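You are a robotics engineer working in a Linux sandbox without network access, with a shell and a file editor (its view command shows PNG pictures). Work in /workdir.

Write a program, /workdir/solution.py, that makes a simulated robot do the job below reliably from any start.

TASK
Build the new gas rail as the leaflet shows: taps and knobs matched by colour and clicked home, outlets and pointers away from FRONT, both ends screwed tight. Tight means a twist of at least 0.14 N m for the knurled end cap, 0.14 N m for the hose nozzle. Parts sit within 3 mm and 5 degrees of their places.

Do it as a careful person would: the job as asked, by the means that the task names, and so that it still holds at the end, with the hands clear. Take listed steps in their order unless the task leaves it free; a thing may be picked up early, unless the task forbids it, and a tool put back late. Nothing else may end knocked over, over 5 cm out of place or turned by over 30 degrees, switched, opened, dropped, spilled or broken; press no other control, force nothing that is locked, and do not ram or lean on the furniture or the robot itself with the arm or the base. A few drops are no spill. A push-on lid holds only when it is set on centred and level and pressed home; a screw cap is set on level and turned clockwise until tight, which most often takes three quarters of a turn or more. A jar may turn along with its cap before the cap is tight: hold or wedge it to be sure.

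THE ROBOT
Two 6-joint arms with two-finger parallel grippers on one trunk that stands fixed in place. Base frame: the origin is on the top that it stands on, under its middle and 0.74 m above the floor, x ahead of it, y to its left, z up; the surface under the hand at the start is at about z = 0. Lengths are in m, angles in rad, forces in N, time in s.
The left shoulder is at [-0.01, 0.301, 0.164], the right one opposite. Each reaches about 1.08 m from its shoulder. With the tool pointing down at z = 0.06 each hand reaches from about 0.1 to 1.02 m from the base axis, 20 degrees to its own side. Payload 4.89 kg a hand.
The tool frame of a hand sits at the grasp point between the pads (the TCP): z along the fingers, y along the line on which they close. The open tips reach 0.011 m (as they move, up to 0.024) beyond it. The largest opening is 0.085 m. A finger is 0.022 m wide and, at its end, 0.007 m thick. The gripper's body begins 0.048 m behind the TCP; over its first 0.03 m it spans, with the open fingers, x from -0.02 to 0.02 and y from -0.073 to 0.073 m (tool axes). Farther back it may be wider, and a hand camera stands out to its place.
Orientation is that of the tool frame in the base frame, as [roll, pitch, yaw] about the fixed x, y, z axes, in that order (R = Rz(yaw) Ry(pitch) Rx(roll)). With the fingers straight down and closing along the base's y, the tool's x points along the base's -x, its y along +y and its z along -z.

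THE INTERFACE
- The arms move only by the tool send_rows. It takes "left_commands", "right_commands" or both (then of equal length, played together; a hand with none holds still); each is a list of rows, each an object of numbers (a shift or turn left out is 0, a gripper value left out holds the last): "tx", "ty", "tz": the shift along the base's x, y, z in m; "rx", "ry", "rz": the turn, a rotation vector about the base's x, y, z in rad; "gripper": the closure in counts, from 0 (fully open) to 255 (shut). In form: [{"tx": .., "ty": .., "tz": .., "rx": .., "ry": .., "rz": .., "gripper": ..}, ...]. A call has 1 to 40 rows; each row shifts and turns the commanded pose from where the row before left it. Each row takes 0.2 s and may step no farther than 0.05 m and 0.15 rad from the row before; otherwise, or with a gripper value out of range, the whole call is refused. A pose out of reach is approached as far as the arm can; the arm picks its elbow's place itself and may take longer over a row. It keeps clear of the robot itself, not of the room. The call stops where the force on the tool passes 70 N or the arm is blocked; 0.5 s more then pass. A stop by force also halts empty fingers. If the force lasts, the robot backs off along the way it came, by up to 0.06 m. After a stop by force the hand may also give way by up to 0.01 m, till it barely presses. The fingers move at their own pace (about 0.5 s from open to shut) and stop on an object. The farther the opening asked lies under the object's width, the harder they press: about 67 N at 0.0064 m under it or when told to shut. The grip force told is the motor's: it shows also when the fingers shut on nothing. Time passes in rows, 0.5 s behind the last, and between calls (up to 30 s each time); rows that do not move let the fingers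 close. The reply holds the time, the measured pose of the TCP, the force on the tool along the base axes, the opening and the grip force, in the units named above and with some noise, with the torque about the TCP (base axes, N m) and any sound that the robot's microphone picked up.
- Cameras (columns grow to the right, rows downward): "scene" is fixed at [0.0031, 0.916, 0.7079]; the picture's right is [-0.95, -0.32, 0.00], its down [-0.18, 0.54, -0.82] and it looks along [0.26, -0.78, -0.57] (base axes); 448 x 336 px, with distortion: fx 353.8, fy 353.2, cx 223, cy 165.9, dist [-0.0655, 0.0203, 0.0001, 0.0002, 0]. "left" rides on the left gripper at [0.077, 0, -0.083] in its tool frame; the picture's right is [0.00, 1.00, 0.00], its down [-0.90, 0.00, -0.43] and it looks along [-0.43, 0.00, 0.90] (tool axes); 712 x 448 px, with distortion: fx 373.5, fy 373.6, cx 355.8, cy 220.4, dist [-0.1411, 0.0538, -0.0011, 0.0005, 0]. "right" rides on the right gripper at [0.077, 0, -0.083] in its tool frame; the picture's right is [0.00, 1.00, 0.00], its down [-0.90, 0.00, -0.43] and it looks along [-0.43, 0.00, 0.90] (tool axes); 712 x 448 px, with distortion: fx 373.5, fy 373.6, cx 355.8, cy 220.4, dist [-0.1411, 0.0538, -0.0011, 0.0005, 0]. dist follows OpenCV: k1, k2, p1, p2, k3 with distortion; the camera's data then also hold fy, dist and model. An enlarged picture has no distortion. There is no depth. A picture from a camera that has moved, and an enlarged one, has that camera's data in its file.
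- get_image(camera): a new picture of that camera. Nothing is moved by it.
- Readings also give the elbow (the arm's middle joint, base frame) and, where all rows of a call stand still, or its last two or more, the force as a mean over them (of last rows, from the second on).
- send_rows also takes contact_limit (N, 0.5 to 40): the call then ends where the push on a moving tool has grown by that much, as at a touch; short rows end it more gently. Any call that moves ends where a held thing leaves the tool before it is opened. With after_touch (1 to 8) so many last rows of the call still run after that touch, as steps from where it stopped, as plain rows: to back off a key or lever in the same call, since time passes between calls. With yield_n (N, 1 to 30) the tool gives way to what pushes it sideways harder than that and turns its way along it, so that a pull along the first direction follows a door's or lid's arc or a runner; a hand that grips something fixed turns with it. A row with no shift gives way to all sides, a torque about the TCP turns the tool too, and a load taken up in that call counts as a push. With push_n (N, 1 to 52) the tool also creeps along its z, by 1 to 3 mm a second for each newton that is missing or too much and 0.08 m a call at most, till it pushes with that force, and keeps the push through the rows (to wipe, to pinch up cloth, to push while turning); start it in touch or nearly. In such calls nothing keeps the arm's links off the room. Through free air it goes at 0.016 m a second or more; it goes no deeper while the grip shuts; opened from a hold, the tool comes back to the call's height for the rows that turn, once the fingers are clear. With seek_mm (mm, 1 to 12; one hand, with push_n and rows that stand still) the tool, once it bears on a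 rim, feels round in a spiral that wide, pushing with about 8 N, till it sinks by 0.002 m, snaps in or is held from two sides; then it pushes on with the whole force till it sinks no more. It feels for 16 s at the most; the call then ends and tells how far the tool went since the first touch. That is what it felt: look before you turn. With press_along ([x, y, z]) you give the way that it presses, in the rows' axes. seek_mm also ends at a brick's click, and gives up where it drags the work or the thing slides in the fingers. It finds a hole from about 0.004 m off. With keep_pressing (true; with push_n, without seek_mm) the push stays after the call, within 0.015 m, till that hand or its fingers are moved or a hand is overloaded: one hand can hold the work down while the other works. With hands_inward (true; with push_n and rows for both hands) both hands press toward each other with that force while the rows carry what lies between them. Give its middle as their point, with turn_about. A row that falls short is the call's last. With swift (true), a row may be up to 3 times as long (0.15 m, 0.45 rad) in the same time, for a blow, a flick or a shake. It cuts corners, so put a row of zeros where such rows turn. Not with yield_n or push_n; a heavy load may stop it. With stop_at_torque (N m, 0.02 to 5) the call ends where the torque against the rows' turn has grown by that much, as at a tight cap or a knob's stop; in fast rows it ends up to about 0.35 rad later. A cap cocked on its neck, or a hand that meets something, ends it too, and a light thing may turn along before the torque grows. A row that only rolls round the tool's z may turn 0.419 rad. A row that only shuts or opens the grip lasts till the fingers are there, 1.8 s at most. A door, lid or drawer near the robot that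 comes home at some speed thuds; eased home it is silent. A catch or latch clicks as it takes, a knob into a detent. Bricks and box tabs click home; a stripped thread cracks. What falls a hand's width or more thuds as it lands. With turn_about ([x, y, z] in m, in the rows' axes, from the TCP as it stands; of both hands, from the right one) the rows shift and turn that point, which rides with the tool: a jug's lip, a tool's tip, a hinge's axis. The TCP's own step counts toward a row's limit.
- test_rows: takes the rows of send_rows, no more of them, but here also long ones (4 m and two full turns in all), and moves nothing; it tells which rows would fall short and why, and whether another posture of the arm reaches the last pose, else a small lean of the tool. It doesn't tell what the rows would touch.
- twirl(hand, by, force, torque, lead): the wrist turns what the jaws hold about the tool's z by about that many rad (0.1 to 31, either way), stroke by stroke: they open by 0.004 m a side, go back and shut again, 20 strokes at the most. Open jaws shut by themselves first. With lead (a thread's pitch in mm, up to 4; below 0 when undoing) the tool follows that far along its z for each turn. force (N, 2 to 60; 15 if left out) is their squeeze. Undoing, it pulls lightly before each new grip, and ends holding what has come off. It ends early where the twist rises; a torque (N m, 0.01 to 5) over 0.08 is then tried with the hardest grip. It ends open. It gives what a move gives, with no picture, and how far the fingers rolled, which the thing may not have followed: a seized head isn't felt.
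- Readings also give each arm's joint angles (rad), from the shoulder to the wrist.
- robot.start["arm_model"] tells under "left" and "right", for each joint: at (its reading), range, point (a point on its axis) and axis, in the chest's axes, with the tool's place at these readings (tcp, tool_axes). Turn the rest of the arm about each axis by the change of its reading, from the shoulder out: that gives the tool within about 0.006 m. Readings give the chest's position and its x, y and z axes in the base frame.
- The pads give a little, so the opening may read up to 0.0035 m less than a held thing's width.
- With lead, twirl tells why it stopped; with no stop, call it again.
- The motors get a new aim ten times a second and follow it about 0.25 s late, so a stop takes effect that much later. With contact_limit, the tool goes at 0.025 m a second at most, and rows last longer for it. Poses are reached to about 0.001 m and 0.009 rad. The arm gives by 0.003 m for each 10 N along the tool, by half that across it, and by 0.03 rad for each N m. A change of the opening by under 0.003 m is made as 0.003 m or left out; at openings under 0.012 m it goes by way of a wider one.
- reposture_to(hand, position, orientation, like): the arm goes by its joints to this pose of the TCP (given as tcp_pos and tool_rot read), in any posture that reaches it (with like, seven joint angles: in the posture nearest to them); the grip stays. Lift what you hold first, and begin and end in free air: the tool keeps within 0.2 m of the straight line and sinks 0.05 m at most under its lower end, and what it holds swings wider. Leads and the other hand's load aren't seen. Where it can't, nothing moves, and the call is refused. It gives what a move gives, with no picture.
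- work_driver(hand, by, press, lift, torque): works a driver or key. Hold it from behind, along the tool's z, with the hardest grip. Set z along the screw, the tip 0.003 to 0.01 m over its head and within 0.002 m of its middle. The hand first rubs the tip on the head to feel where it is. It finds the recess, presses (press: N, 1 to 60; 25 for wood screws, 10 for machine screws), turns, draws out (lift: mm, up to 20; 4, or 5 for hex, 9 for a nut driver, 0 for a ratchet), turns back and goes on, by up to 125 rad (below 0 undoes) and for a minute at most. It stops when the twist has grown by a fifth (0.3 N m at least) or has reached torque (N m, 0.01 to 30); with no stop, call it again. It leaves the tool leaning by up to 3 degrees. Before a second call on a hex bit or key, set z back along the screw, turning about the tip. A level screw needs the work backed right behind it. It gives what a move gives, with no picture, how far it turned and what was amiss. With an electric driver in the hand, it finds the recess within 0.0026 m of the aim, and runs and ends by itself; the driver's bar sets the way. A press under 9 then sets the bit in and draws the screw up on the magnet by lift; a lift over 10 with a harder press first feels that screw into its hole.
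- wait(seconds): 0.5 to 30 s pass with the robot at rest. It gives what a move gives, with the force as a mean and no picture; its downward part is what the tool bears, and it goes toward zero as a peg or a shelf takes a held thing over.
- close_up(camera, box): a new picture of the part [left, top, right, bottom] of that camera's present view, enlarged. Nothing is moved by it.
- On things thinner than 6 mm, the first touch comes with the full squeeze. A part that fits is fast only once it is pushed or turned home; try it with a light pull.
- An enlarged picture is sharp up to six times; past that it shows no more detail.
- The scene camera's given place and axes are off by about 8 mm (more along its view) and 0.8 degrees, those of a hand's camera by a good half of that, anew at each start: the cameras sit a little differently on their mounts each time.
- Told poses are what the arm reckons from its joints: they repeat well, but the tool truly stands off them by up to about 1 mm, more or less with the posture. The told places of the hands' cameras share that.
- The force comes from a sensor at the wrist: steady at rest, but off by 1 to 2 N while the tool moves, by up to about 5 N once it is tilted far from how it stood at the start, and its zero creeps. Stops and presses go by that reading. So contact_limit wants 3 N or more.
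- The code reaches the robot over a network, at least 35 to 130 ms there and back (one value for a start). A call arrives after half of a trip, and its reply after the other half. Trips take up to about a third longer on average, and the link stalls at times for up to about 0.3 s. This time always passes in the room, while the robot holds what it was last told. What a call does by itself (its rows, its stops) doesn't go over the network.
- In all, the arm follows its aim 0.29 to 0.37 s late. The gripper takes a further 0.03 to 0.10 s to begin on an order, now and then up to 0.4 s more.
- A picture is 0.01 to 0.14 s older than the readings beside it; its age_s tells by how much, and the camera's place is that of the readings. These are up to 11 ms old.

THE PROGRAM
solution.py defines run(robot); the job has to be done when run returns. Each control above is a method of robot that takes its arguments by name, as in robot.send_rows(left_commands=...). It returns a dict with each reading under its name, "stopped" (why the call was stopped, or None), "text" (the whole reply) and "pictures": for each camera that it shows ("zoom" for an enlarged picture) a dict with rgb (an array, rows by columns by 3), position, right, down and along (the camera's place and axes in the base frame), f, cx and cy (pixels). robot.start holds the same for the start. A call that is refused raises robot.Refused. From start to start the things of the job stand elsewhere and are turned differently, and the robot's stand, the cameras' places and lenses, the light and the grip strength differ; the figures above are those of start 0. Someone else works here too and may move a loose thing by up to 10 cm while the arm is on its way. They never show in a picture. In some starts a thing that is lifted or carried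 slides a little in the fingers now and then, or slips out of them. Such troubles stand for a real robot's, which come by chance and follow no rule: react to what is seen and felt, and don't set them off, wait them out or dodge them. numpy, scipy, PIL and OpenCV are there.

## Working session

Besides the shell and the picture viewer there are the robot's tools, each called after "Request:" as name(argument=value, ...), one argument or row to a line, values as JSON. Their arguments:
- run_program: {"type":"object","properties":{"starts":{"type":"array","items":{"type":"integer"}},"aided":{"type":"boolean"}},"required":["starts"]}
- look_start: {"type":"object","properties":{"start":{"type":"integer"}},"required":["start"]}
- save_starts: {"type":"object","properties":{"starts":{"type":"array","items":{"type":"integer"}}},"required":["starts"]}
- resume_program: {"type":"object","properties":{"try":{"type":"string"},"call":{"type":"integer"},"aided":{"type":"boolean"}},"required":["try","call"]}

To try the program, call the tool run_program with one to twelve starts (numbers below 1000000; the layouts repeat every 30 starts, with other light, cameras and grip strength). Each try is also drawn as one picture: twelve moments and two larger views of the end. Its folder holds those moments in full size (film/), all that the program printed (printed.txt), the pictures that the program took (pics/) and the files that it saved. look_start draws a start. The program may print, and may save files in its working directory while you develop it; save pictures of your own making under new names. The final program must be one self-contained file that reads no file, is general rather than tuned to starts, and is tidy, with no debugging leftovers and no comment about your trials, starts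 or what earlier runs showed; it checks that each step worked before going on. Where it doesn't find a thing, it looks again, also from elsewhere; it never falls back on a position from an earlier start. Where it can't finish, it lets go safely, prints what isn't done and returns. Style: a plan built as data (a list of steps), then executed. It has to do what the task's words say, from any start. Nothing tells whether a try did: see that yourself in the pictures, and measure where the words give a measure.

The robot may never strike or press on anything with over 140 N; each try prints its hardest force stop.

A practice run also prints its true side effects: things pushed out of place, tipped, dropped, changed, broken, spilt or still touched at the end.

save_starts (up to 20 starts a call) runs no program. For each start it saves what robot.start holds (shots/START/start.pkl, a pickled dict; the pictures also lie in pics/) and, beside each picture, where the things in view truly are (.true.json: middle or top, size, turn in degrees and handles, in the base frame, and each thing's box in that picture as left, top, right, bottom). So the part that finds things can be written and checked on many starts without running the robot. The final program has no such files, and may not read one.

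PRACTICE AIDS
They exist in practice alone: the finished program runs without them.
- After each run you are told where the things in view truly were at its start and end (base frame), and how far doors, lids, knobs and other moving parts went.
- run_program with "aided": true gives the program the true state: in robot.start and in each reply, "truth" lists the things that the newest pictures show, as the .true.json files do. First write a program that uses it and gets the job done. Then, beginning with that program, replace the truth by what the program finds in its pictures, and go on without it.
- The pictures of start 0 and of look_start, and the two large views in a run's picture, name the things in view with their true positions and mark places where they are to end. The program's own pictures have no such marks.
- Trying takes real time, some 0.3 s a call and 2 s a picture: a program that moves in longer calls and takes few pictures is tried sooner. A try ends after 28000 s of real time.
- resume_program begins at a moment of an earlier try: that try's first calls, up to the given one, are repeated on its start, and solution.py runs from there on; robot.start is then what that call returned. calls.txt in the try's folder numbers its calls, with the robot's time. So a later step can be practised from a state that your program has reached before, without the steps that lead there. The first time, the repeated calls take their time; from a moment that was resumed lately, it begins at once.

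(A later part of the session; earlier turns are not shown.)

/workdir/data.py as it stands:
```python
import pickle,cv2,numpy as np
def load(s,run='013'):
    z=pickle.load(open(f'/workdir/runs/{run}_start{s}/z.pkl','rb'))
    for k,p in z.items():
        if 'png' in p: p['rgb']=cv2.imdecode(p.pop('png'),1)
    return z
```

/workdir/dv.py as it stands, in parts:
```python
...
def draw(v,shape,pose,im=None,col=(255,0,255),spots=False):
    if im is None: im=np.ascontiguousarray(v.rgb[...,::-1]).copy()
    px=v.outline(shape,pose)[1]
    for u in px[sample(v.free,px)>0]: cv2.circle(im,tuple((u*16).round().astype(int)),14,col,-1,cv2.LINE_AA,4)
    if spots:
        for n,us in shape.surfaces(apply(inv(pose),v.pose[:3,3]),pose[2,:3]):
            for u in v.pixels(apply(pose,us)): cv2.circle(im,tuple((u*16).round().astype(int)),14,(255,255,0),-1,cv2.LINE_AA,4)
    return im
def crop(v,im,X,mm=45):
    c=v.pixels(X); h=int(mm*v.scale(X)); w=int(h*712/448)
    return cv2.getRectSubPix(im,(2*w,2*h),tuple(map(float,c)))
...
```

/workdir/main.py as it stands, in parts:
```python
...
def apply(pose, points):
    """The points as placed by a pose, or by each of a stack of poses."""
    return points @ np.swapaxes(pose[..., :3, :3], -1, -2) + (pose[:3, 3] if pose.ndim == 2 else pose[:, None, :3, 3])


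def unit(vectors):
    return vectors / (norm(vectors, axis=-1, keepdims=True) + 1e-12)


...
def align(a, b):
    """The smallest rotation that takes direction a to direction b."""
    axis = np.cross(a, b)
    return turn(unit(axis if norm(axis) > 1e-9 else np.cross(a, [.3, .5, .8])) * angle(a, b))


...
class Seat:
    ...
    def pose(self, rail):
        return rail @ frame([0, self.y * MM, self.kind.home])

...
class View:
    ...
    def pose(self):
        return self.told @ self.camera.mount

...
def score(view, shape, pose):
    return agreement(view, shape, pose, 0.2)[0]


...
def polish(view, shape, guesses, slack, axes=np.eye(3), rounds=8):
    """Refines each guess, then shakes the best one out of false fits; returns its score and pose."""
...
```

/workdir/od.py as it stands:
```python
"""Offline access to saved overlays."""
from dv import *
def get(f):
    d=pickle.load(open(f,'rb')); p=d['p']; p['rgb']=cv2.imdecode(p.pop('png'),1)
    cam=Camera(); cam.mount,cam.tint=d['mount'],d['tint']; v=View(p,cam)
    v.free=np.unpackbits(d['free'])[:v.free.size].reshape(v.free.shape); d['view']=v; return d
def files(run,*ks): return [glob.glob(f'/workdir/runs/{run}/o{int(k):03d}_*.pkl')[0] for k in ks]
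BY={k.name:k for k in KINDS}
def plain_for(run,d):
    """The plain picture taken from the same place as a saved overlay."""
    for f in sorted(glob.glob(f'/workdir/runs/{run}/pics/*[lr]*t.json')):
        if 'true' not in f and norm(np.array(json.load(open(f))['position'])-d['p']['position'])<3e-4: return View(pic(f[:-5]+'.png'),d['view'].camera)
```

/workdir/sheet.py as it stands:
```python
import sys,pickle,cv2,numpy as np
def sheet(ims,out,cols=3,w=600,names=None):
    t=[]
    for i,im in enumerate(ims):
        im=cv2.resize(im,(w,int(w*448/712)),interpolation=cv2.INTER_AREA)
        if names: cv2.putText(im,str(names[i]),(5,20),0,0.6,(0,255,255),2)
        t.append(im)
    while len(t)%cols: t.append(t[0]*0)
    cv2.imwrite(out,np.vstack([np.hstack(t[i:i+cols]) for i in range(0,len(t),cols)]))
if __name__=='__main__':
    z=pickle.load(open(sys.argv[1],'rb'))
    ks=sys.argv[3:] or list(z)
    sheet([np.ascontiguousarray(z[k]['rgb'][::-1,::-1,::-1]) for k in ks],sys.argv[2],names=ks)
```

```bash
cd /workdir && awk '$1>305 && $1<366' runs/017_start13/log.txt | cut -c1-210
```

```text
 308.2 #200   . r 15 [0. 0. 0.] 5.60   -> [320.9 271.  102.2] F [0.2 0.2 0.4] Tz -0.02 w 35.2 0 q -2.8  
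 309.5 #201   . r 1 [0. 0. 0.] 0.00 183  -> [321.6 270.4 102.3] F [ 1.8 -1.8  0.9] Tz -0.01 w 25.5 19 q -2.8  
 311.5 #202   . r 15 [ 0.   0.  -1.2] 5.60  stop=0.1 -> [321.3 270.6 101.9] F [-0.3  0.  -0.4] Tz -0.14 w 25.5 18 q -0.95  the torque grew by the amount asked
 312.6 #203   . r 1 [0. 0. 0.] 0.00 255  -> [321.3 270.6 101.9] F [-0.1 -0.1  0. ] Tz -0.02 w 25.5 49 q -0.95  
 313.9 #204   . r 13 [0. 0. 0.] 1.20  stop=0.243 -> [321.3 270.5 101.8] F [-0.7  0.1 -0.1] Tz -0.22 w 25.3 49 q -0.84  the torque grew by the amount asked
 313.9 #204  == inspect end cap
 315.0 #205   . r 1 [0. 0. 0.] 0.00 143  -> [321.4 270.5 101.8] F [-0.2  0.3 -0.1] Tz -0.01 w 37.2 0 q -0.85  
 316.2 #207   . r 2 [ 0.   0.  38.2] 0.00   -> [321.5 270.6 139.8] F [ 0.1  0.2 -0.3] Tz -0.01 w 37.2 0 q -0.85  
 317.7 #208   . r 4 [-0.   0.1 21.7] 0.05 141  -> [321.3 270.5 161.5] F [ 0.2 -0.1 -0.4] Tz -0.03 w 37.2 0 q -0.81  
 317.7 #209   RAIL 0.82 [322.3 130.2  -0. ] [ 0.1 -0.5 -0. ] 0.34  0.2s
 317.7 #210   FIT examine end cap 0.63 d [-0.3 -0.3 -0. ] [-0.1 -0.8 -0.2] o043
 317.7 #210  == put_on blue tap
 317.7 #211   GRIP blue tap right cost 0.5 lean 0 slant 0 open 40 tool [392.  382.5  55.5] hold [-0.   0.  15.5] [0.0, 0.0, -1.0] stopover False 0.3s
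 321.4 #213   . r 10 [ 70.7 112.  -16. ] 0.26 134  -> [391.9 382.7 145.6] F [-0.2  0.2 -0.1] Tz -0.01 w 40.5 0 q -0.56  
 321.4 #214   ID blue tap 0.67 [391.6 380.2  40. ] tilt0 z>-33 x>91 3 o044 TRUE small gas ta [0.4 7.8 7. ] y0.0 t0 0.7s
 321.4 #215   GRIP blue tap right cost 0.5 lean 0 slant 0 open 40 tool [391.6 380.2  55.5] hold [ 0.   0.  15.5] [0.0, -0.0, -1.0] stopover False 0.2s
 324.2 #217   . r 5 [ -0.3  -2.5 -55.1] 0.00 134  -> [392.4 380.2  90.7] F [ 0.  -0.4  0.3] Tz -0.01 w 40.5 0 q -0.56  
 326.5 #218   . r 8 [  0.    0.  -35.2] 0.00  cont=6 -> [392.  380.2  55.3] F [ 0.1 -0.4  0.5] Tz -0.02 w 40.5 0 q -0.56  
 327.6 #219   . r 1 [0. 0. 0.] 0.00 255  -> [392.  380.2  55.6] F [-0.2 -0.3  1.1] Tz 0.01 w 24.8 52 q -0.56  
 327.6 #219   == insert blue tap
 329.0 #221    . r 3 [ 0.   0.  64.4] 0.00   -> [391.5 379.6 119.6] F [-0.2  0.5 -0.7] Tz -0.01 w 24.8 52 q -0.56  
 333.1 #222    . r 17 [ -69.7 -174.4   24. ] 1.57   -> [321.9 205.4 144.2] F [ 0.2  0.8 -0.8] Tz -0.01 w 24.8 52 q 0.97  
 333.1 #223    RAIL 0.77 [322.4 130.9   0. ] [0.1 0.7 0. ] 0.43  0.1s
 333.1 #224    FIT check_load blue tap 0.46 d [-3.7  0.3  6.6] [ 0.1  2.  -0. ] o045
 335.1 #225    . r 2 [-4.5  0.1 -5.1] 0.03   -> [317.4 205.5 139.2] F [ 0.4  0.2 -0.1] Tz -0.02 w 24.8 52 q 0.99  
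 336.1 #226    . r 2 [-0.   0.  -5.1] 0.01   -> [317.3 205.9 133.2] F [-0.2 -0.3 -0.3] Tz 0.0 w 24.8 52 q 0.98  
 338.4 #227    . r 9 [  0.    0.  -17.1] 0.00  cont=6 -> [317.5 205.8 123.1] F [0.  0.5 0.9] Tz 0.0 w 24.8 52 q 0.98  the force on the tool changed by as much as was asked
 339.3 #228    . r 1 [0.  0.1 0.1] 0.00   -> [317.5 205.8 123.1] F [-0.1  0.5  0.5] Tz 0.01 w 24.8 52 q 0.98  
 340.6 #229    . r 2 [ 0.  0. -4.] 0.00  cont=6 -> [317.5 205.8 123.1] F [0.  0.4 0.5] Tz 0.0 w 24.8 52 q 0.98  the force on the tool changed by as much as was asked
 341.5 #230    . r 1 [ 0.   0.1 -0.1] 0.00   -> [317.5 205.8 123.1] F [0.1 0.3 0.5] Tz 0.0 w 24.8 52 q 0.98  
 342.7 #231    . r 2 [ 0.  0. -4.] 0.00  cont=6 -> [317.5 205.8 123.1] F [-0.2  0.5  0.9] Tz 0.01 w 24.8 52 q 0.98  the force on the tool changed by as much as was asked
 343.6 #232    . r 1 [0.  0.1 0.1] 0.00   -> [317.5 205.8 123.1] F [0.1 0.7 0.4] Tz 0.01 w 24.8 52 q 0.98  
 344.8 #233    . r 2 [ 0.  0. -4.] 0.00  cont=6 -> [317.5 205.8 123.1] F [0.3 0.3 0.6] Tz 0.01 w 24.8 52 q 0.98  the force on the tool changed by as much as was asked
 344.8 #233  == click blue tap
 345.7 #234   . r 1 [ 0.   0.  -1.8] 0.00   -> [317.5 205.8 123.1] F [-0.2  0.1  2.9] Tz 0.01 w 24.8 52 q 0.98  
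 346.6 #235   . r 1 [-0.1 -0.  -1.8] 0.00   -> [317.5 205.8 123.1] F [-0.9 -1.2  7. ] Tz 0.01 w 24.8 52 q 0.98  
 347.5 #236   . r 1 [-0.2 -0.2 -1.8] 0.00   -> [317.5 205.8 123.1] F [-1.3 -2.  11.8] Tz 0.01 w 24.8 52 q 0.98  
 348.4 #237   . r 1 [-0.2 -0.3 -1.8] 0.00   -> [317.4 205.7 123.1] F [-0.5 -1.3 15.8] Tz 0.0 w 24.8 52 q 0.98  
 349.2 #238   . r 1 [-0.1 -0.2 -1.8] 0.00   -> [317.4 205.7 123.1] F [-0.6 -2.2 19.8] Tz 0.01 w 24.8 51 q 0.98  
 350.1 #239   . r 1 [-0.1 -0.4 -1.8] 0.00   -> [317.4 205.7 123.1] F [-0.9 -2.4 21.8] Tz 0.01 w 24.8 52 q 0.98  
 351.0 #240   . r 1 [-0.2 -0.4 -1.8] 0.00   -> [317.4 205.8 123.1] F [-1.7 -3.8 26.1] Tz 0.01 w 24.8 51 q 0.98  
 351.9 #241   . r 1 [-0.3 -0.6 -1.8] 0.00   -> [317.4 205.6 123.1] F [-1.7 -0.8 29.8] Tz 0.0 w 24.8 52 q 0.98  
 352.8 #242   . r 1 [-0.3 -0.2 -1.8] 0.00   -> [317.3 205.6 123.1] F [-0.8 -3.2 34.2] Tz 0.01 w 24.8 52 q 0.98  
 353.7 #243   . r 1 [-0.2 -0.5 -1.8] 0.00   -> [317.2 205.5 123.1] F [-0.9  1.1 38. ] Tz -0.01 w 24.5 51 q 0.98  
 354.6 #244   . r 1 [-0.2  0.1 -1.8] 0.00   -> [317.4 205.6 122.9] F [-0.6  0.3 39.3] Tz -0.01 w 24.5 52 q 0.98  
 355.4 #245   . r 1 [-0.1  0.  -1.8] 0.00   -> [318.  206.1 121.7] F [ 1.9 -2.3 40.9] Tz -0.01 w 24.5 52 q 0.98  
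 356.3 #246   . r 1 [ 0.2 -0.4 -1.8] 0.00   -> [318.1 205.9 120.4] F [ 2.7  0.1 42. ] Tz 0.0 w 24.5 52 q 0.98  
 357.2 #247   . r 1 [ 0.4 -0.  -1.8] 0.00   -> [318.2 205.7 118.4] F [ 1.1  1.4 41.6] Tz 0.03 w 24.8 51 q 0.98  
 358.1 #248   . r 1 [ 0.1  0.2 -1.8] 0.00   -> [319.1 205.7 115.9] F [ 2.8 -1.7 39.6] Tz -0.01 w 24.5 52 q 0.98  
 359.0 #249   . r 1 [ 0.4 -0.3 -1.8] 0.00   -> [320.2 205.8 114.2] F [ 3.5 -1.  38.1] Tz -0.01 w 24.5 52 q 0.98  
 359.9 #250   . r 1 [ 0.5 -0.2 -1.8] 0.00   -> [320.4 205.5 113.3] F [ 4.7  0.1 40.3] Tz -0.01 w 24.5 52 q 0.98  
 360.8 #251   . r 1 [ 0.7 -0.  -1.8] 0.00   -> [320.6 205.7 111.6] F [ 2.9 -1.9 41.4] Tz 0.0 w 24.5 52 q 0.98  
 361.7 #252   . r 1 [ 0.4 -0.3 -1.8] 0.00   -> [321.  206.  109.8] F [ 3.1 -2.  41.1] Tz 0.0 w 24.5 52 q 0.98  
 362.6 #253   . r 1 [ 0.4 -0.3 -1.8] 0.00   -> [321.7 205.  106.3] F [ 2.3 -0.9 39. ] Tz -0.02 w 24.5 52 q 0.98  
 363.5 #254   . r 1 [ 0.3 -0.2 11.5] 0.00   -> [321.6 204.9 106.9] F [ 5.   4.2 14.9] Tz -0.06 w 24.5 52 q 0.98  
 364.4 #255   . r 1 [0.7 0.6 4.3] 0.00   -> [320.7 204.5 107.4] F [3.1 5.2 8.1] Tz -0.06 w 24.5 52 q 0.98  
 364.4 #255  !! Setback: the blue tap does not click home
 364.4 #255  == recover
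 365.9 #256   . r 1 [0. 0. 0.] 0.00 146  -> [320.6 204.6 107.3] F [-0.4  0.8  0.4] Tz -0.01 w 36.0 0 q 0.98  
 365.9 #256   == scan [51.3 72.5]
```

```bash
cd /workdir && python - <<'E'
import glob,cv2
from sheet import sheet
L=[('017_start13',45),('017_start13',41),('017_start9',56),('017_start20',40),('017_start9',45),('017_start9',49),('017_start9',53),('017_start20',81),('017_start9',106)]
fs=[glob.glob(f'runs/{r}/o{k:03d}_*.jpg')[0] for r,k in L]
sheet([cv2.imread(f) for f in fs],'v/a.png',cols=3,w=600,names=[f[9:-4] for f in fs])
E
```

```text
(no output)
```

View /workdir/v/a.png

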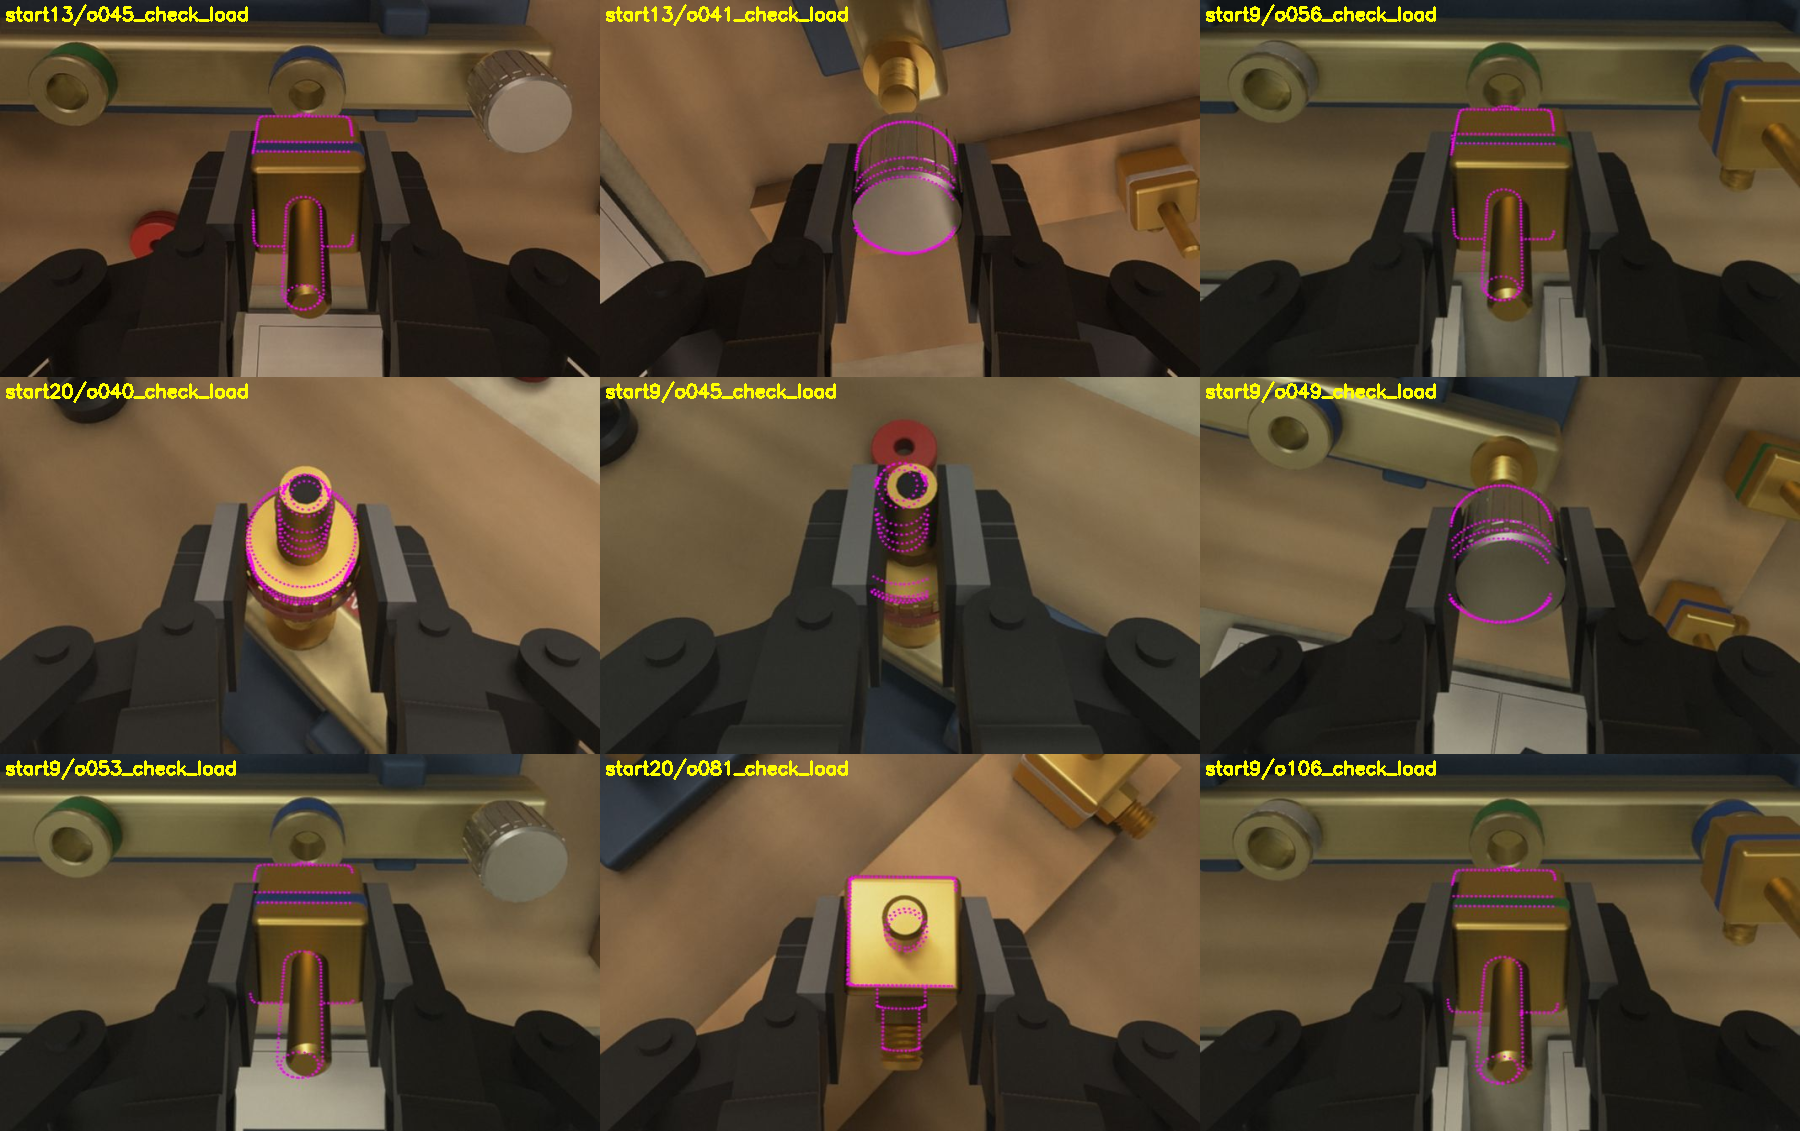

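```bash
cd /workdir && for d in runs/017*; do echo "$d: $(grep ' CAL ' $d/log.txt | sed 's/.*CAL 4//; s/tilt0 z>[-0-9]* //' | tr '\n' '|')"; done; for d in runs/017*; do echo "== $d"; grep 'check_load' $d/log.txt | sed -E 's/.*check_load (\w+) (\w+) 0(\.[0-9]+) d \[ *(\S+) +(\S+) +([^] ]+) *\] \[ *(\S+) +(\S+) .*/\2\3(\4,\6,\8)/' | tr '\n' ' '; echo; done
```

```text
runs/017_start10:  [322.   79.8   0. ] x>-0 0.05 [-2.8 -0.8 -3.7] [0.1 0.2 0.1] 1.0s| [323.1  79.7  -0. ] x>-0 0.03 [-0.1 -0.9 -2.7] [-0.4 -0.1 -0.1] 1.1s|
runs/017_start13:  [321.9 130.7  -0. ] x>0 0.07 [ 0.3  5.2 -6.5] [ 0.1  0.3 -0.5] 1.1s| [321.7 131.6   0. ] x>0 0.16 [ 2.3 -0.   3.4] [-0.4  0.1 -0.3] 1.1s|
runs/017_start15:  [371.7  30.7   0. ] x>-0 0.10 [-1.3 -2.5  1.1] [-0.1 -0.1  0.1] 1.1s| [371.3  30.6   0. ] x>0 0.07 [ 3.1 -1.9 -2.5] [-0.1  0.6  0.2] 1.1s|
runs/017_start17:  [371.4 131.4   0. ] x>0 0.06 [  1.8  -2.3 -10.1] [-0.  -0.2 -0.3] 1.1s| [371.4 130.6   0. ] x>0 0.14 [-3.7 -2.5  1.1] [0.5 0.3 0.1] 1.1s|
runs/017_start19:  [322.4 130.4   0. ] x>0 0.07 [0.3 1.8 1.6] [-0.1  0.2 -0. ] 1.1s| [323.  130.7   0. ] x>-0 0.11 [ 1.8 -2.1 -5.1] [-0.1  0.2  0.2] 1.2s|
runs/017_start20:  [371.9  31.1   0. ] x>0 0.08 [-0.4  1.3 -3.3] [-0.1 -0.1  0.1] 1.2s| [371.7  30.5   0. ] x>0 0.14 [ -3.2   5.2 -10. ] [ 0.3  0.2 -0.3] 1.2s|
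runs/017_start21:  [323.5 -69.5  -0. ] x>-0 0.06 [-3.1 -1.   3. ] [-0.4  0.1  0.2] 1.1s| [322.5 -69.6   0. ] x>-0 0.08 [-3.5  0.4 11.2] [-0.2 -0.4  0.4] 1.2s|
runs/017_start25:  [372.   29.7   0. ] x>0 0.11 [ 1.4  0.2 -4.1] [-0.1  0.1 -0.2] 1.1s| [372.8  31.    0. ] x>-0 0.06 [ 1.9 -4.7 -2.5] [-0.2  0.1  0. ] 1.2s|
runs/017_start26:  [371.2 -70.1   0. ] x>0 0.10 [-2.1 -5.1 -4.1] [0.3 0.3 0.1] 1.0s| [371.3 -71.    0. ] x>0 0.09 [ 0.2 -3.3  1.1] [-0.3 -0.   0.8] 1.1s|
runs/017_start3:  [370.6  30.3   0. ] x>0 0.17 [-0.4 -3.8  1. ] [ 0.1 -0.2  0.1] 1.1s| [371.6  30.2   0. ] x>-0 0.10 [-0.7  6.2 -0.2] [ 0.  -0.1  0. ] 1.2s|
runs/017_start7:  [321.9  29.1   0. ] x>-0 0.08 [-2.7  3.  -8. ] [ 0.  -0.1  0.1] 1.0s| [323.5  28.5   0. ] x>1 0.07 [ 4.3 -1.9 -7.4] [ 0.1  0.2 -0.4] 1.0s|
runs/017_start9:  [322.6 -19.    0. ] x>0 0.05 [-4.1  0.8  2.4] [ 0.3  0.2 -0.2] 1.2s| [321.8 -18.7  -0. ] x>0 0.09 [1.4 2.4 1. ] [-0.   0.2 -0.4] 1.2s|
== runs/017_start10
nozzle.68(2.1,-2.,-0.3) cap.43(1.8,-2.,-7.5) tap.69(-2.1,1.6,1.) tap.44(-1.3,-0.3,0.3) tap.63(-0.7,-0.4,-0.4) switch.61(-0.8,-2.6,-8.2) switch.65(1.,-1.3,-1.7) switch.67(1.1,-1.6,-1.5) knob.65(-0.3,-0.,-1.3) knob.71(0.1,0.2,-1.2) knob.71(-0.1,0.4,-0.7) 
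== runs/017_start13
nozzle.62(0.6,-1.2,-1.3) nozzle.57(0.6,-1.3,0.7) cap.44(-3.9,4.3,-5.4) tap.46(-3.7,6.6,2.) 
== runs/017_start15
nozzle.57(-2.1,8.3,22.3) cap.60(1.3,-1.2,0.4) tap.72(1.3,-0.7,0.) tap.71(0.8,-0.2,-0.4) tap.70(1.1,-0.4,-1.) switch.70(1.5,-1.1,-4.1) switch.71(1.9,-1.,-5.6) switch.69(1.8,-1.,-3.9) knob.64(-0.1,-0.2,-0.9) knob.69(-1.3,1.3,-0.6) knob.76(0.4,0.5,-0.8) 
== runs/017_start17
nozzle.55(0.5,-2.5,-1.3) cap.61(1.1,-1.6,0.3) tap.71(0.6,0.1,0.2) tap.70(0.9,2.4,1.3) tap.67(0.1,-0.7,-0.8) switch.61(0.4,-0.5,-3.9) switch.62(-0.6,2.3,-7.4) switch.66(1.5,-1.4,-2.5) knob.55(-0.1,0.4,-1.3) knob.69(-0.7,-0.1,-0.9) knob.56(0.3,-0.7,-1.6) 
== runs/017_start19
nozzle.50(2.1,3.6,8.6) cap.65(-2.9,9.7,14.5) tap.72(0.,-0.1,0.3) tap.71(-0.1,-0.5,-0.4) tap.69(-0.3,-0.4,-0.2) switch.69(0.4,0.2,-6.7) switch.67(1.8,-1.6,-4.8) switch.69(1.6,-1.6,-1.4) knob.62(-1.2,1.4,-0.5) knob.55(-0.,-1.1,-1.6) knob.68(0.5,-1.1,-1.1) 
== runs/017_start20
nozzle.51(-2.2,7.9,8.2) nozzle.59(1.,-1.7,-0.2) cap.62(1.4,-1.6,0.1) tap.71(0.5,0.3,0.6) tap.59(-2.3,-0.2,-2.2) tap.61(-3.4,6.9,5.3) tap.05(-3.3,7.8,6.5) tap.10(-4.8,5.4,-7.8) tap.11(-3.9,4.,-7.7) tap.11(-4.4,5.7,-7.9) tap.10(-3.7,4.,-7.8) 
== runs/017_start21
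nozzle.58(2.,-1.5,-1.1) nozzle.64(1.8,-2.6,-0.9) cap.38(-5.1,2.7,-5.1) tap.69(-1.8,-0.2,0.2) tap.70(-1.,-1.7,-1.) tap.66(-0.6,-0.8,-0.3) switch.68(-1.3,1.6,0.2) switch.62(0.1,-0.5,-6.7) switch.65(1.6,-1.4,-4.) switch.53(0.2,1.2,-7.7) knob.63(0.1,-0.1,-1.2) knob.72(0.,1.4,-0.8) knob.72(0.5,-0.7,-0.8) 
== runs/017_start25
nozzle.45(0.1,-2.4,0.4) cap.67(-2.8,9.,16.3) tap.71(-0.7,-0.2,-0.1) tap.72(-0.5,-0.4,-0.3) tap.69(-0.6,-0.7,-0.8) switch.68(0.2,0.4,-7.7) switch.70(0.4,-0.2,-5.4) switch.69(1.1,-1.5,-1.5) knob.66(-0.3,-0.,-2.) knob.54(-0.2,-0.3,-0.8) knob.76(-0.4,0.4,-1.2) 
== runs/017_start26
nozzle.71(2.5,-1.2,0.8) cap.56(0.9,-1.9,-0.7) tap.69(-0.5,0.8,1.1) tap.69(-0.8,0.4,-0.1) tap.71(0.6,-1.2,-0.7) switch.68(1.4,-1.1,-4.) switch.65(1.,-1.5,-2.6) 
== runs/017_start3
nozzle.45(-0.1,-2.2,-0.1) cap.62(0.9,-1.5,0.7) tap.45(-1.7,2.2,0.7) tap.69(0.1,-0.6,-0.2) tap.50(-0.2,-0.3,-0.7) switch.63(-0.3,-0.4,-6.6) switch.59(2.,-1.8,-1.8) switch.59(0.,0.4,-7.4) knob.57(-0.5,0.2,-0.4) knob.70(-0.2,0.,-0.9) knob.75(0.3,-0.1,-1.2) 
== runs/017_start7
nozzle.53(-2.2,1.8,-2.3) cap.60(1.5,-1.3,0.5) tap.71(-2.1,-0.2,0.4) tap.71(-1.9,-1.2,-0.2) tap.66(-0.7,2.3,1.5) switch.56(0.1,1.6,-7.6) switch.55(-0.3,0.5,-6.9) switch.68(2.,-2.1,0.3) knob.59(0.,1.8,-0.3) knob.64(0.9,-1.2,-1.3) knob.71(-0.5,-0.1,-0.5) 
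== runs/017_start9
nozzle.23(4.1,0.,8.3) cap.23(0.8,0.6,0.2) tap.43(0.7,-0.1,1.) tap.43(-4.,9.3,1.) tap.65(-1.7,-0.6,-1.4) tap.20(-1.9,7.9,6.2) tap.31(-4.5,5.7,-0.9) tap.43(-0.9,-1.2,-1.2) tap.65(0.1,-0.2,-0.3) switch.66(1.6,-1.8,-4.8) switch.72(2.6,-2.4,-5.7) switch.66(0.5,-0.5,-5.6) knob.61(0.1,-0.2,-0.9) knob.64(-0.7,0.7,-0.6) knob.70(0.5,-0.4,-0.6) 
```

```bash
cd /workdir && cat dv.py | head -40; cat > t_show.py <<'E'
from od import *
# python t_show.py run:k ...  raw | guess | fit
ims=[];names=[]
for a in sys.argv[1:]:
    r,k=a.split(':'); d=get(files(r,k)[0]); v=d['view']; sh=BY[d['kind']].shape; c=apply(d['guess'],sh.middle)
    for n,p in (('raw',None),('guess',d['guess']),('fit',d['pose'])):
        ims.append(crop(v,draw(v,sh,p) if p is not None else np.ascontiguousarray(v.rgb[...,::-1]),c,27)); names.append(a[4:]+n)
sheet(ims,'v/a.png',cols=6,w=330,names=names)
E
for s in 15 19 25 20 21 10; do grep check_load runs/017_start$s/log.txt | head -3 | sed -E "s/.*check_load/$s/"; done
```

```text
import os; os.environ['OMP_NUM_THREADS']='1'; os.environ['OPENBLAS_NUM_THREADS']='1'
from main import *
import main
cv2.setNumThreads(1)
from data import load
from sheet import sheet
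import pickle,time,json,sys,glob
np.set_printoptions(precision=1,suppress=True,linewidth=170)
def draw(v,shape,pose,im=None,col=(255,0,255),spots=False):
    if im is None: im=np.ascontiguousarray(v.rgb[...,::-1]).copy()
    px=v.outline(shape,pose)[1]
    for u in px[sample(v.free,px)>0]: cv2.circle(im,tuple((u*16).round().astype(int)),14,col,-1,cv2.LINE_AA,4)
    if spots:
        for n,us in shape.surfaces(apply(inv(pose),v.pose[:3,3]),pose[2,:3]):
            for u in v.pixels(apply(pose,us)): cv2.circle(im,tuple((u*16).round().astype(int)),14,(255,255,0),-1,cv2.LINE_AA,4)
    return im
def crop(v,im,X,mm=45):
    c=v.pixels(X); h=int(mm*v.scale(X)); w=int(h*712/448)
    return cv2.getRectSubPix(im,(2*w,2*h),tuple(map(float,c)))
def truth(p,name): return [t for t in p['truth'] if name in t['name']]
def fake(rail,board=None):
    j=object.__new__(Job); j.rail=rail; j.board=rail if board is None else board; return j
def pic(f):
    p=json.load(open(f[:-4]+'.json')); p['rgb']=cv2.imread(f)[...,::-1].copy(); return p
def tool_of(v):
    return v.told@inv(frame([.077,0,-.083],turn(Y*-25.6*DEG)@np.array([[0,-1,0],[1,0,0],[0,0,1.]])))
STARTS=[2,7,13,19,22,24,25,26]
15 hose nozzle 0.57 d [-2.1 -0.4  8.3] [-0.  22.3 -0.1] o038
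15 end cap 0.60 d [ 1.3  0.2 -1.2] [-0.   0.4 -0. ] o042
15 blue tap 0.72 d [ 1.3  0.  -0.7] [-0.  0.  0.] o046
19 hose nozzle 0.50 d [ 2.1 -0.1  3.6] [-0.   8.6 -0. ] o041
19 end cap 0.65 d [-2.9  0.2  9.7] [ 0.  14.5  0. ] o045
19 blue tap 0.72 d [ 0.   0.3 -0.1] [ 0.1  0.3 -0. ] o049
25 hose nozzle 0.45 d [ 0.1 -0.  -2.4] [-0.   0.4 -0. ] o044
25 end cap 0.67 d [-2.8  0.4  9. ] [ 0.  16.3  0. ] o048
25 blue tap 0.71 d [-0.7  0.2 -0.2] [ 0.1 -0.1 -0. ] o052
20 hose nozzle 0.51 d [-2.2  0.   7.9] [0.  8.2 0. ] o040
20 hose nozzle 0.59 d [ 1.  -0.3 -1.7] [-0.1 -0.2 -0. ] o049
20 end cap 0.62 d [ 1.4  0.4 -1.6] [ 0.   0.1 -0. ] o053
21 hose nozzle 0.58 d [ 2.  -0.1 -1.5] [ 0.  -1.1 -0. ] o038
21 hose nozzle 0.64 d [ 1.8 -0.2 -2.6] [-0.  -0.9 -0. ] o040
21 end cap 0.38 d [-5.1 -0.4  2.7] [-0.  -5.1  0. ] o044
10 hose nozzle 0.68 d [ 2.1  0.1 -2. ] [-0.  -0.3  0. ] o042
10 end cap 0.43 d [ 1.8 -0.3 -2. ] [-0.  -7.5  0. ] o046
10 blue tap 0.69 d [-2.1 -0.7  1.6] [-0.2  1.   0. ] o050
```

```bash
cd /workdir && python t_show.py 017_start15:38 017_start19:41 017_start19:45 017_start25:48 017_start20:40 017_start21:44 017_start10:46 017_start13:41 017_start13:45 017_start9:45
```

```text
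(no output)
```

View /workdir/v/a.png

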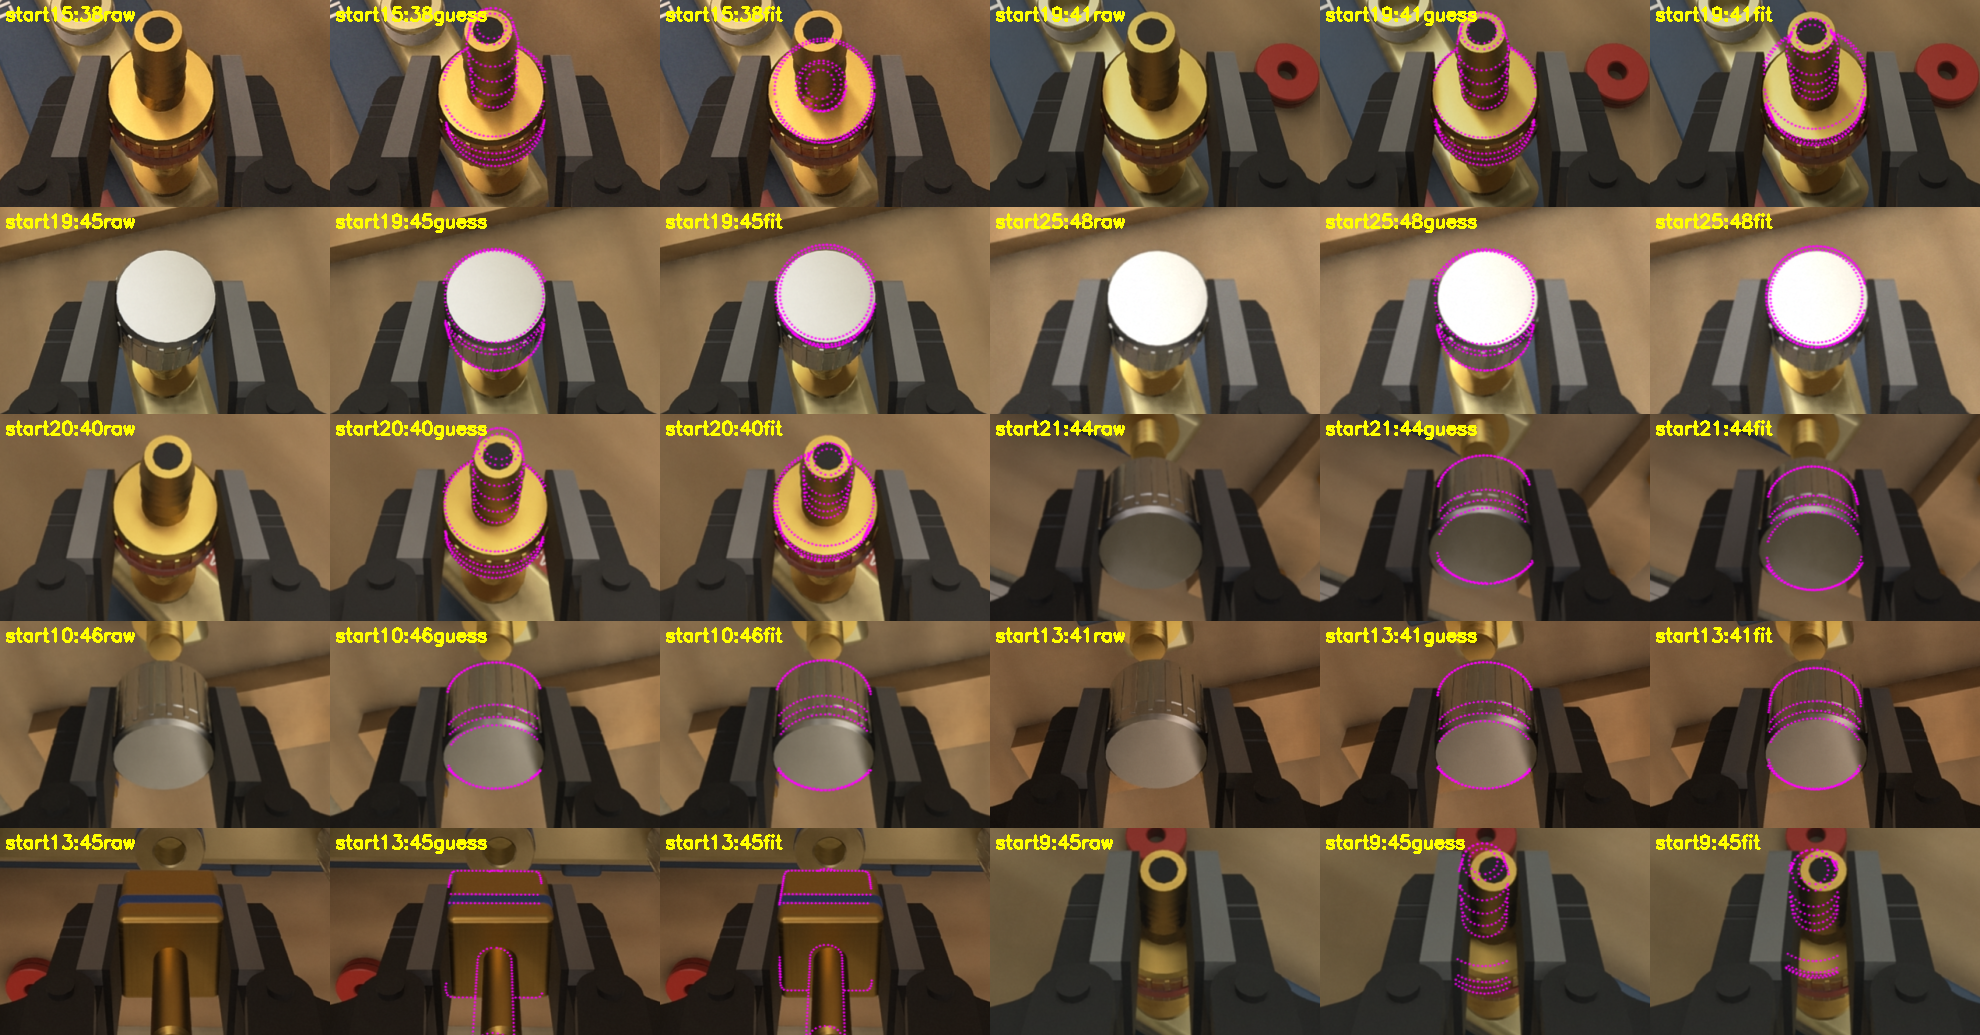

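```bash
cd /workdir && cat > t_show2.py <<'E'
from od import *
ims=[];names=[]
for a in sys.argv[1:]:
    r,k=a.split(':'); d=get(files(r,k)[0]); v=d['view']; sh=BY[d['kind']].shape; c=apply(d['guess'],sh.middle)
    ray=unit(c-v.pose[:3,3]); ax=align(Z,ray)
    p=polish(v,sh,[d['guess']],[1.5,1.5,.1,.5,.5,.5],ax)[1]
    for n,q in (('raw',None),('fit',p)):
        im=crop(v,draw(v,sh,q) if q is not None else np.ascontiguousarray(v.rgb[...,::-1]),c,21); h=im.shape[0]; x=(im.shape[1]-h)//2
        ims.append(im[:,x:x+h]); names.append(a[4:]+n+f' {score(v,sh,p):.2f}')
ims=[cv2.resize(i,(480,480),interpolation=cv2.INTER_CUBIC) for i in ims]
for i,n in zip(ims,names): cv2.putText(i,n,(4,16),0,.5,(0,255,255),1)
cv2.imwrite('v/a.png',np.vstack([np.hstack(ims[i:i+4]) for i in range(0,len(ims),4)]))
E
grep -E "check_load ignition" runs/017_start15/log.txt runs/017_start25/log.txt| sed -E "s/.*check_load//"; python t_show2.py 017_start15:42 017_start19:45 017_start15:38 017_start21:40 017_start15:$(grep -m1 "check_load ignition" runs/017_start15/log.txt | grep -o 'o0[0-9]*' | cut -c2-) 017_start25:$(grep -m1 "check_load ignition" runs/017_start25/log.txt | grep -o 'o0[0-9]*' | cut -c2-)
```

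```text
 ignition switch 0.70 d [ 1.5  0.1 -1.1] [ 0.  -4.1  0. ] o055
 ignition switch 0.71 d [ 1.9 -0.1 -1. ] [-0.  -5.6 -0. ] o058
 ignition switch 0.69 d [ 1.8  0.1 -1. ] [ 0.  -3.9  0. ] o061
 ignition switch 0.68 d [0.2 0.1 0.4] [ 0.  -7.7 -0. ] o061
 ignition switch 0.70 d [ 0.4  0.3 -0.2] [ 0.  -5.4 -0. ] o064
 ignition switch 0.69 d [ 1.1  0.1 -1.5] [ 0.  -1.5 -0. ] o067
```

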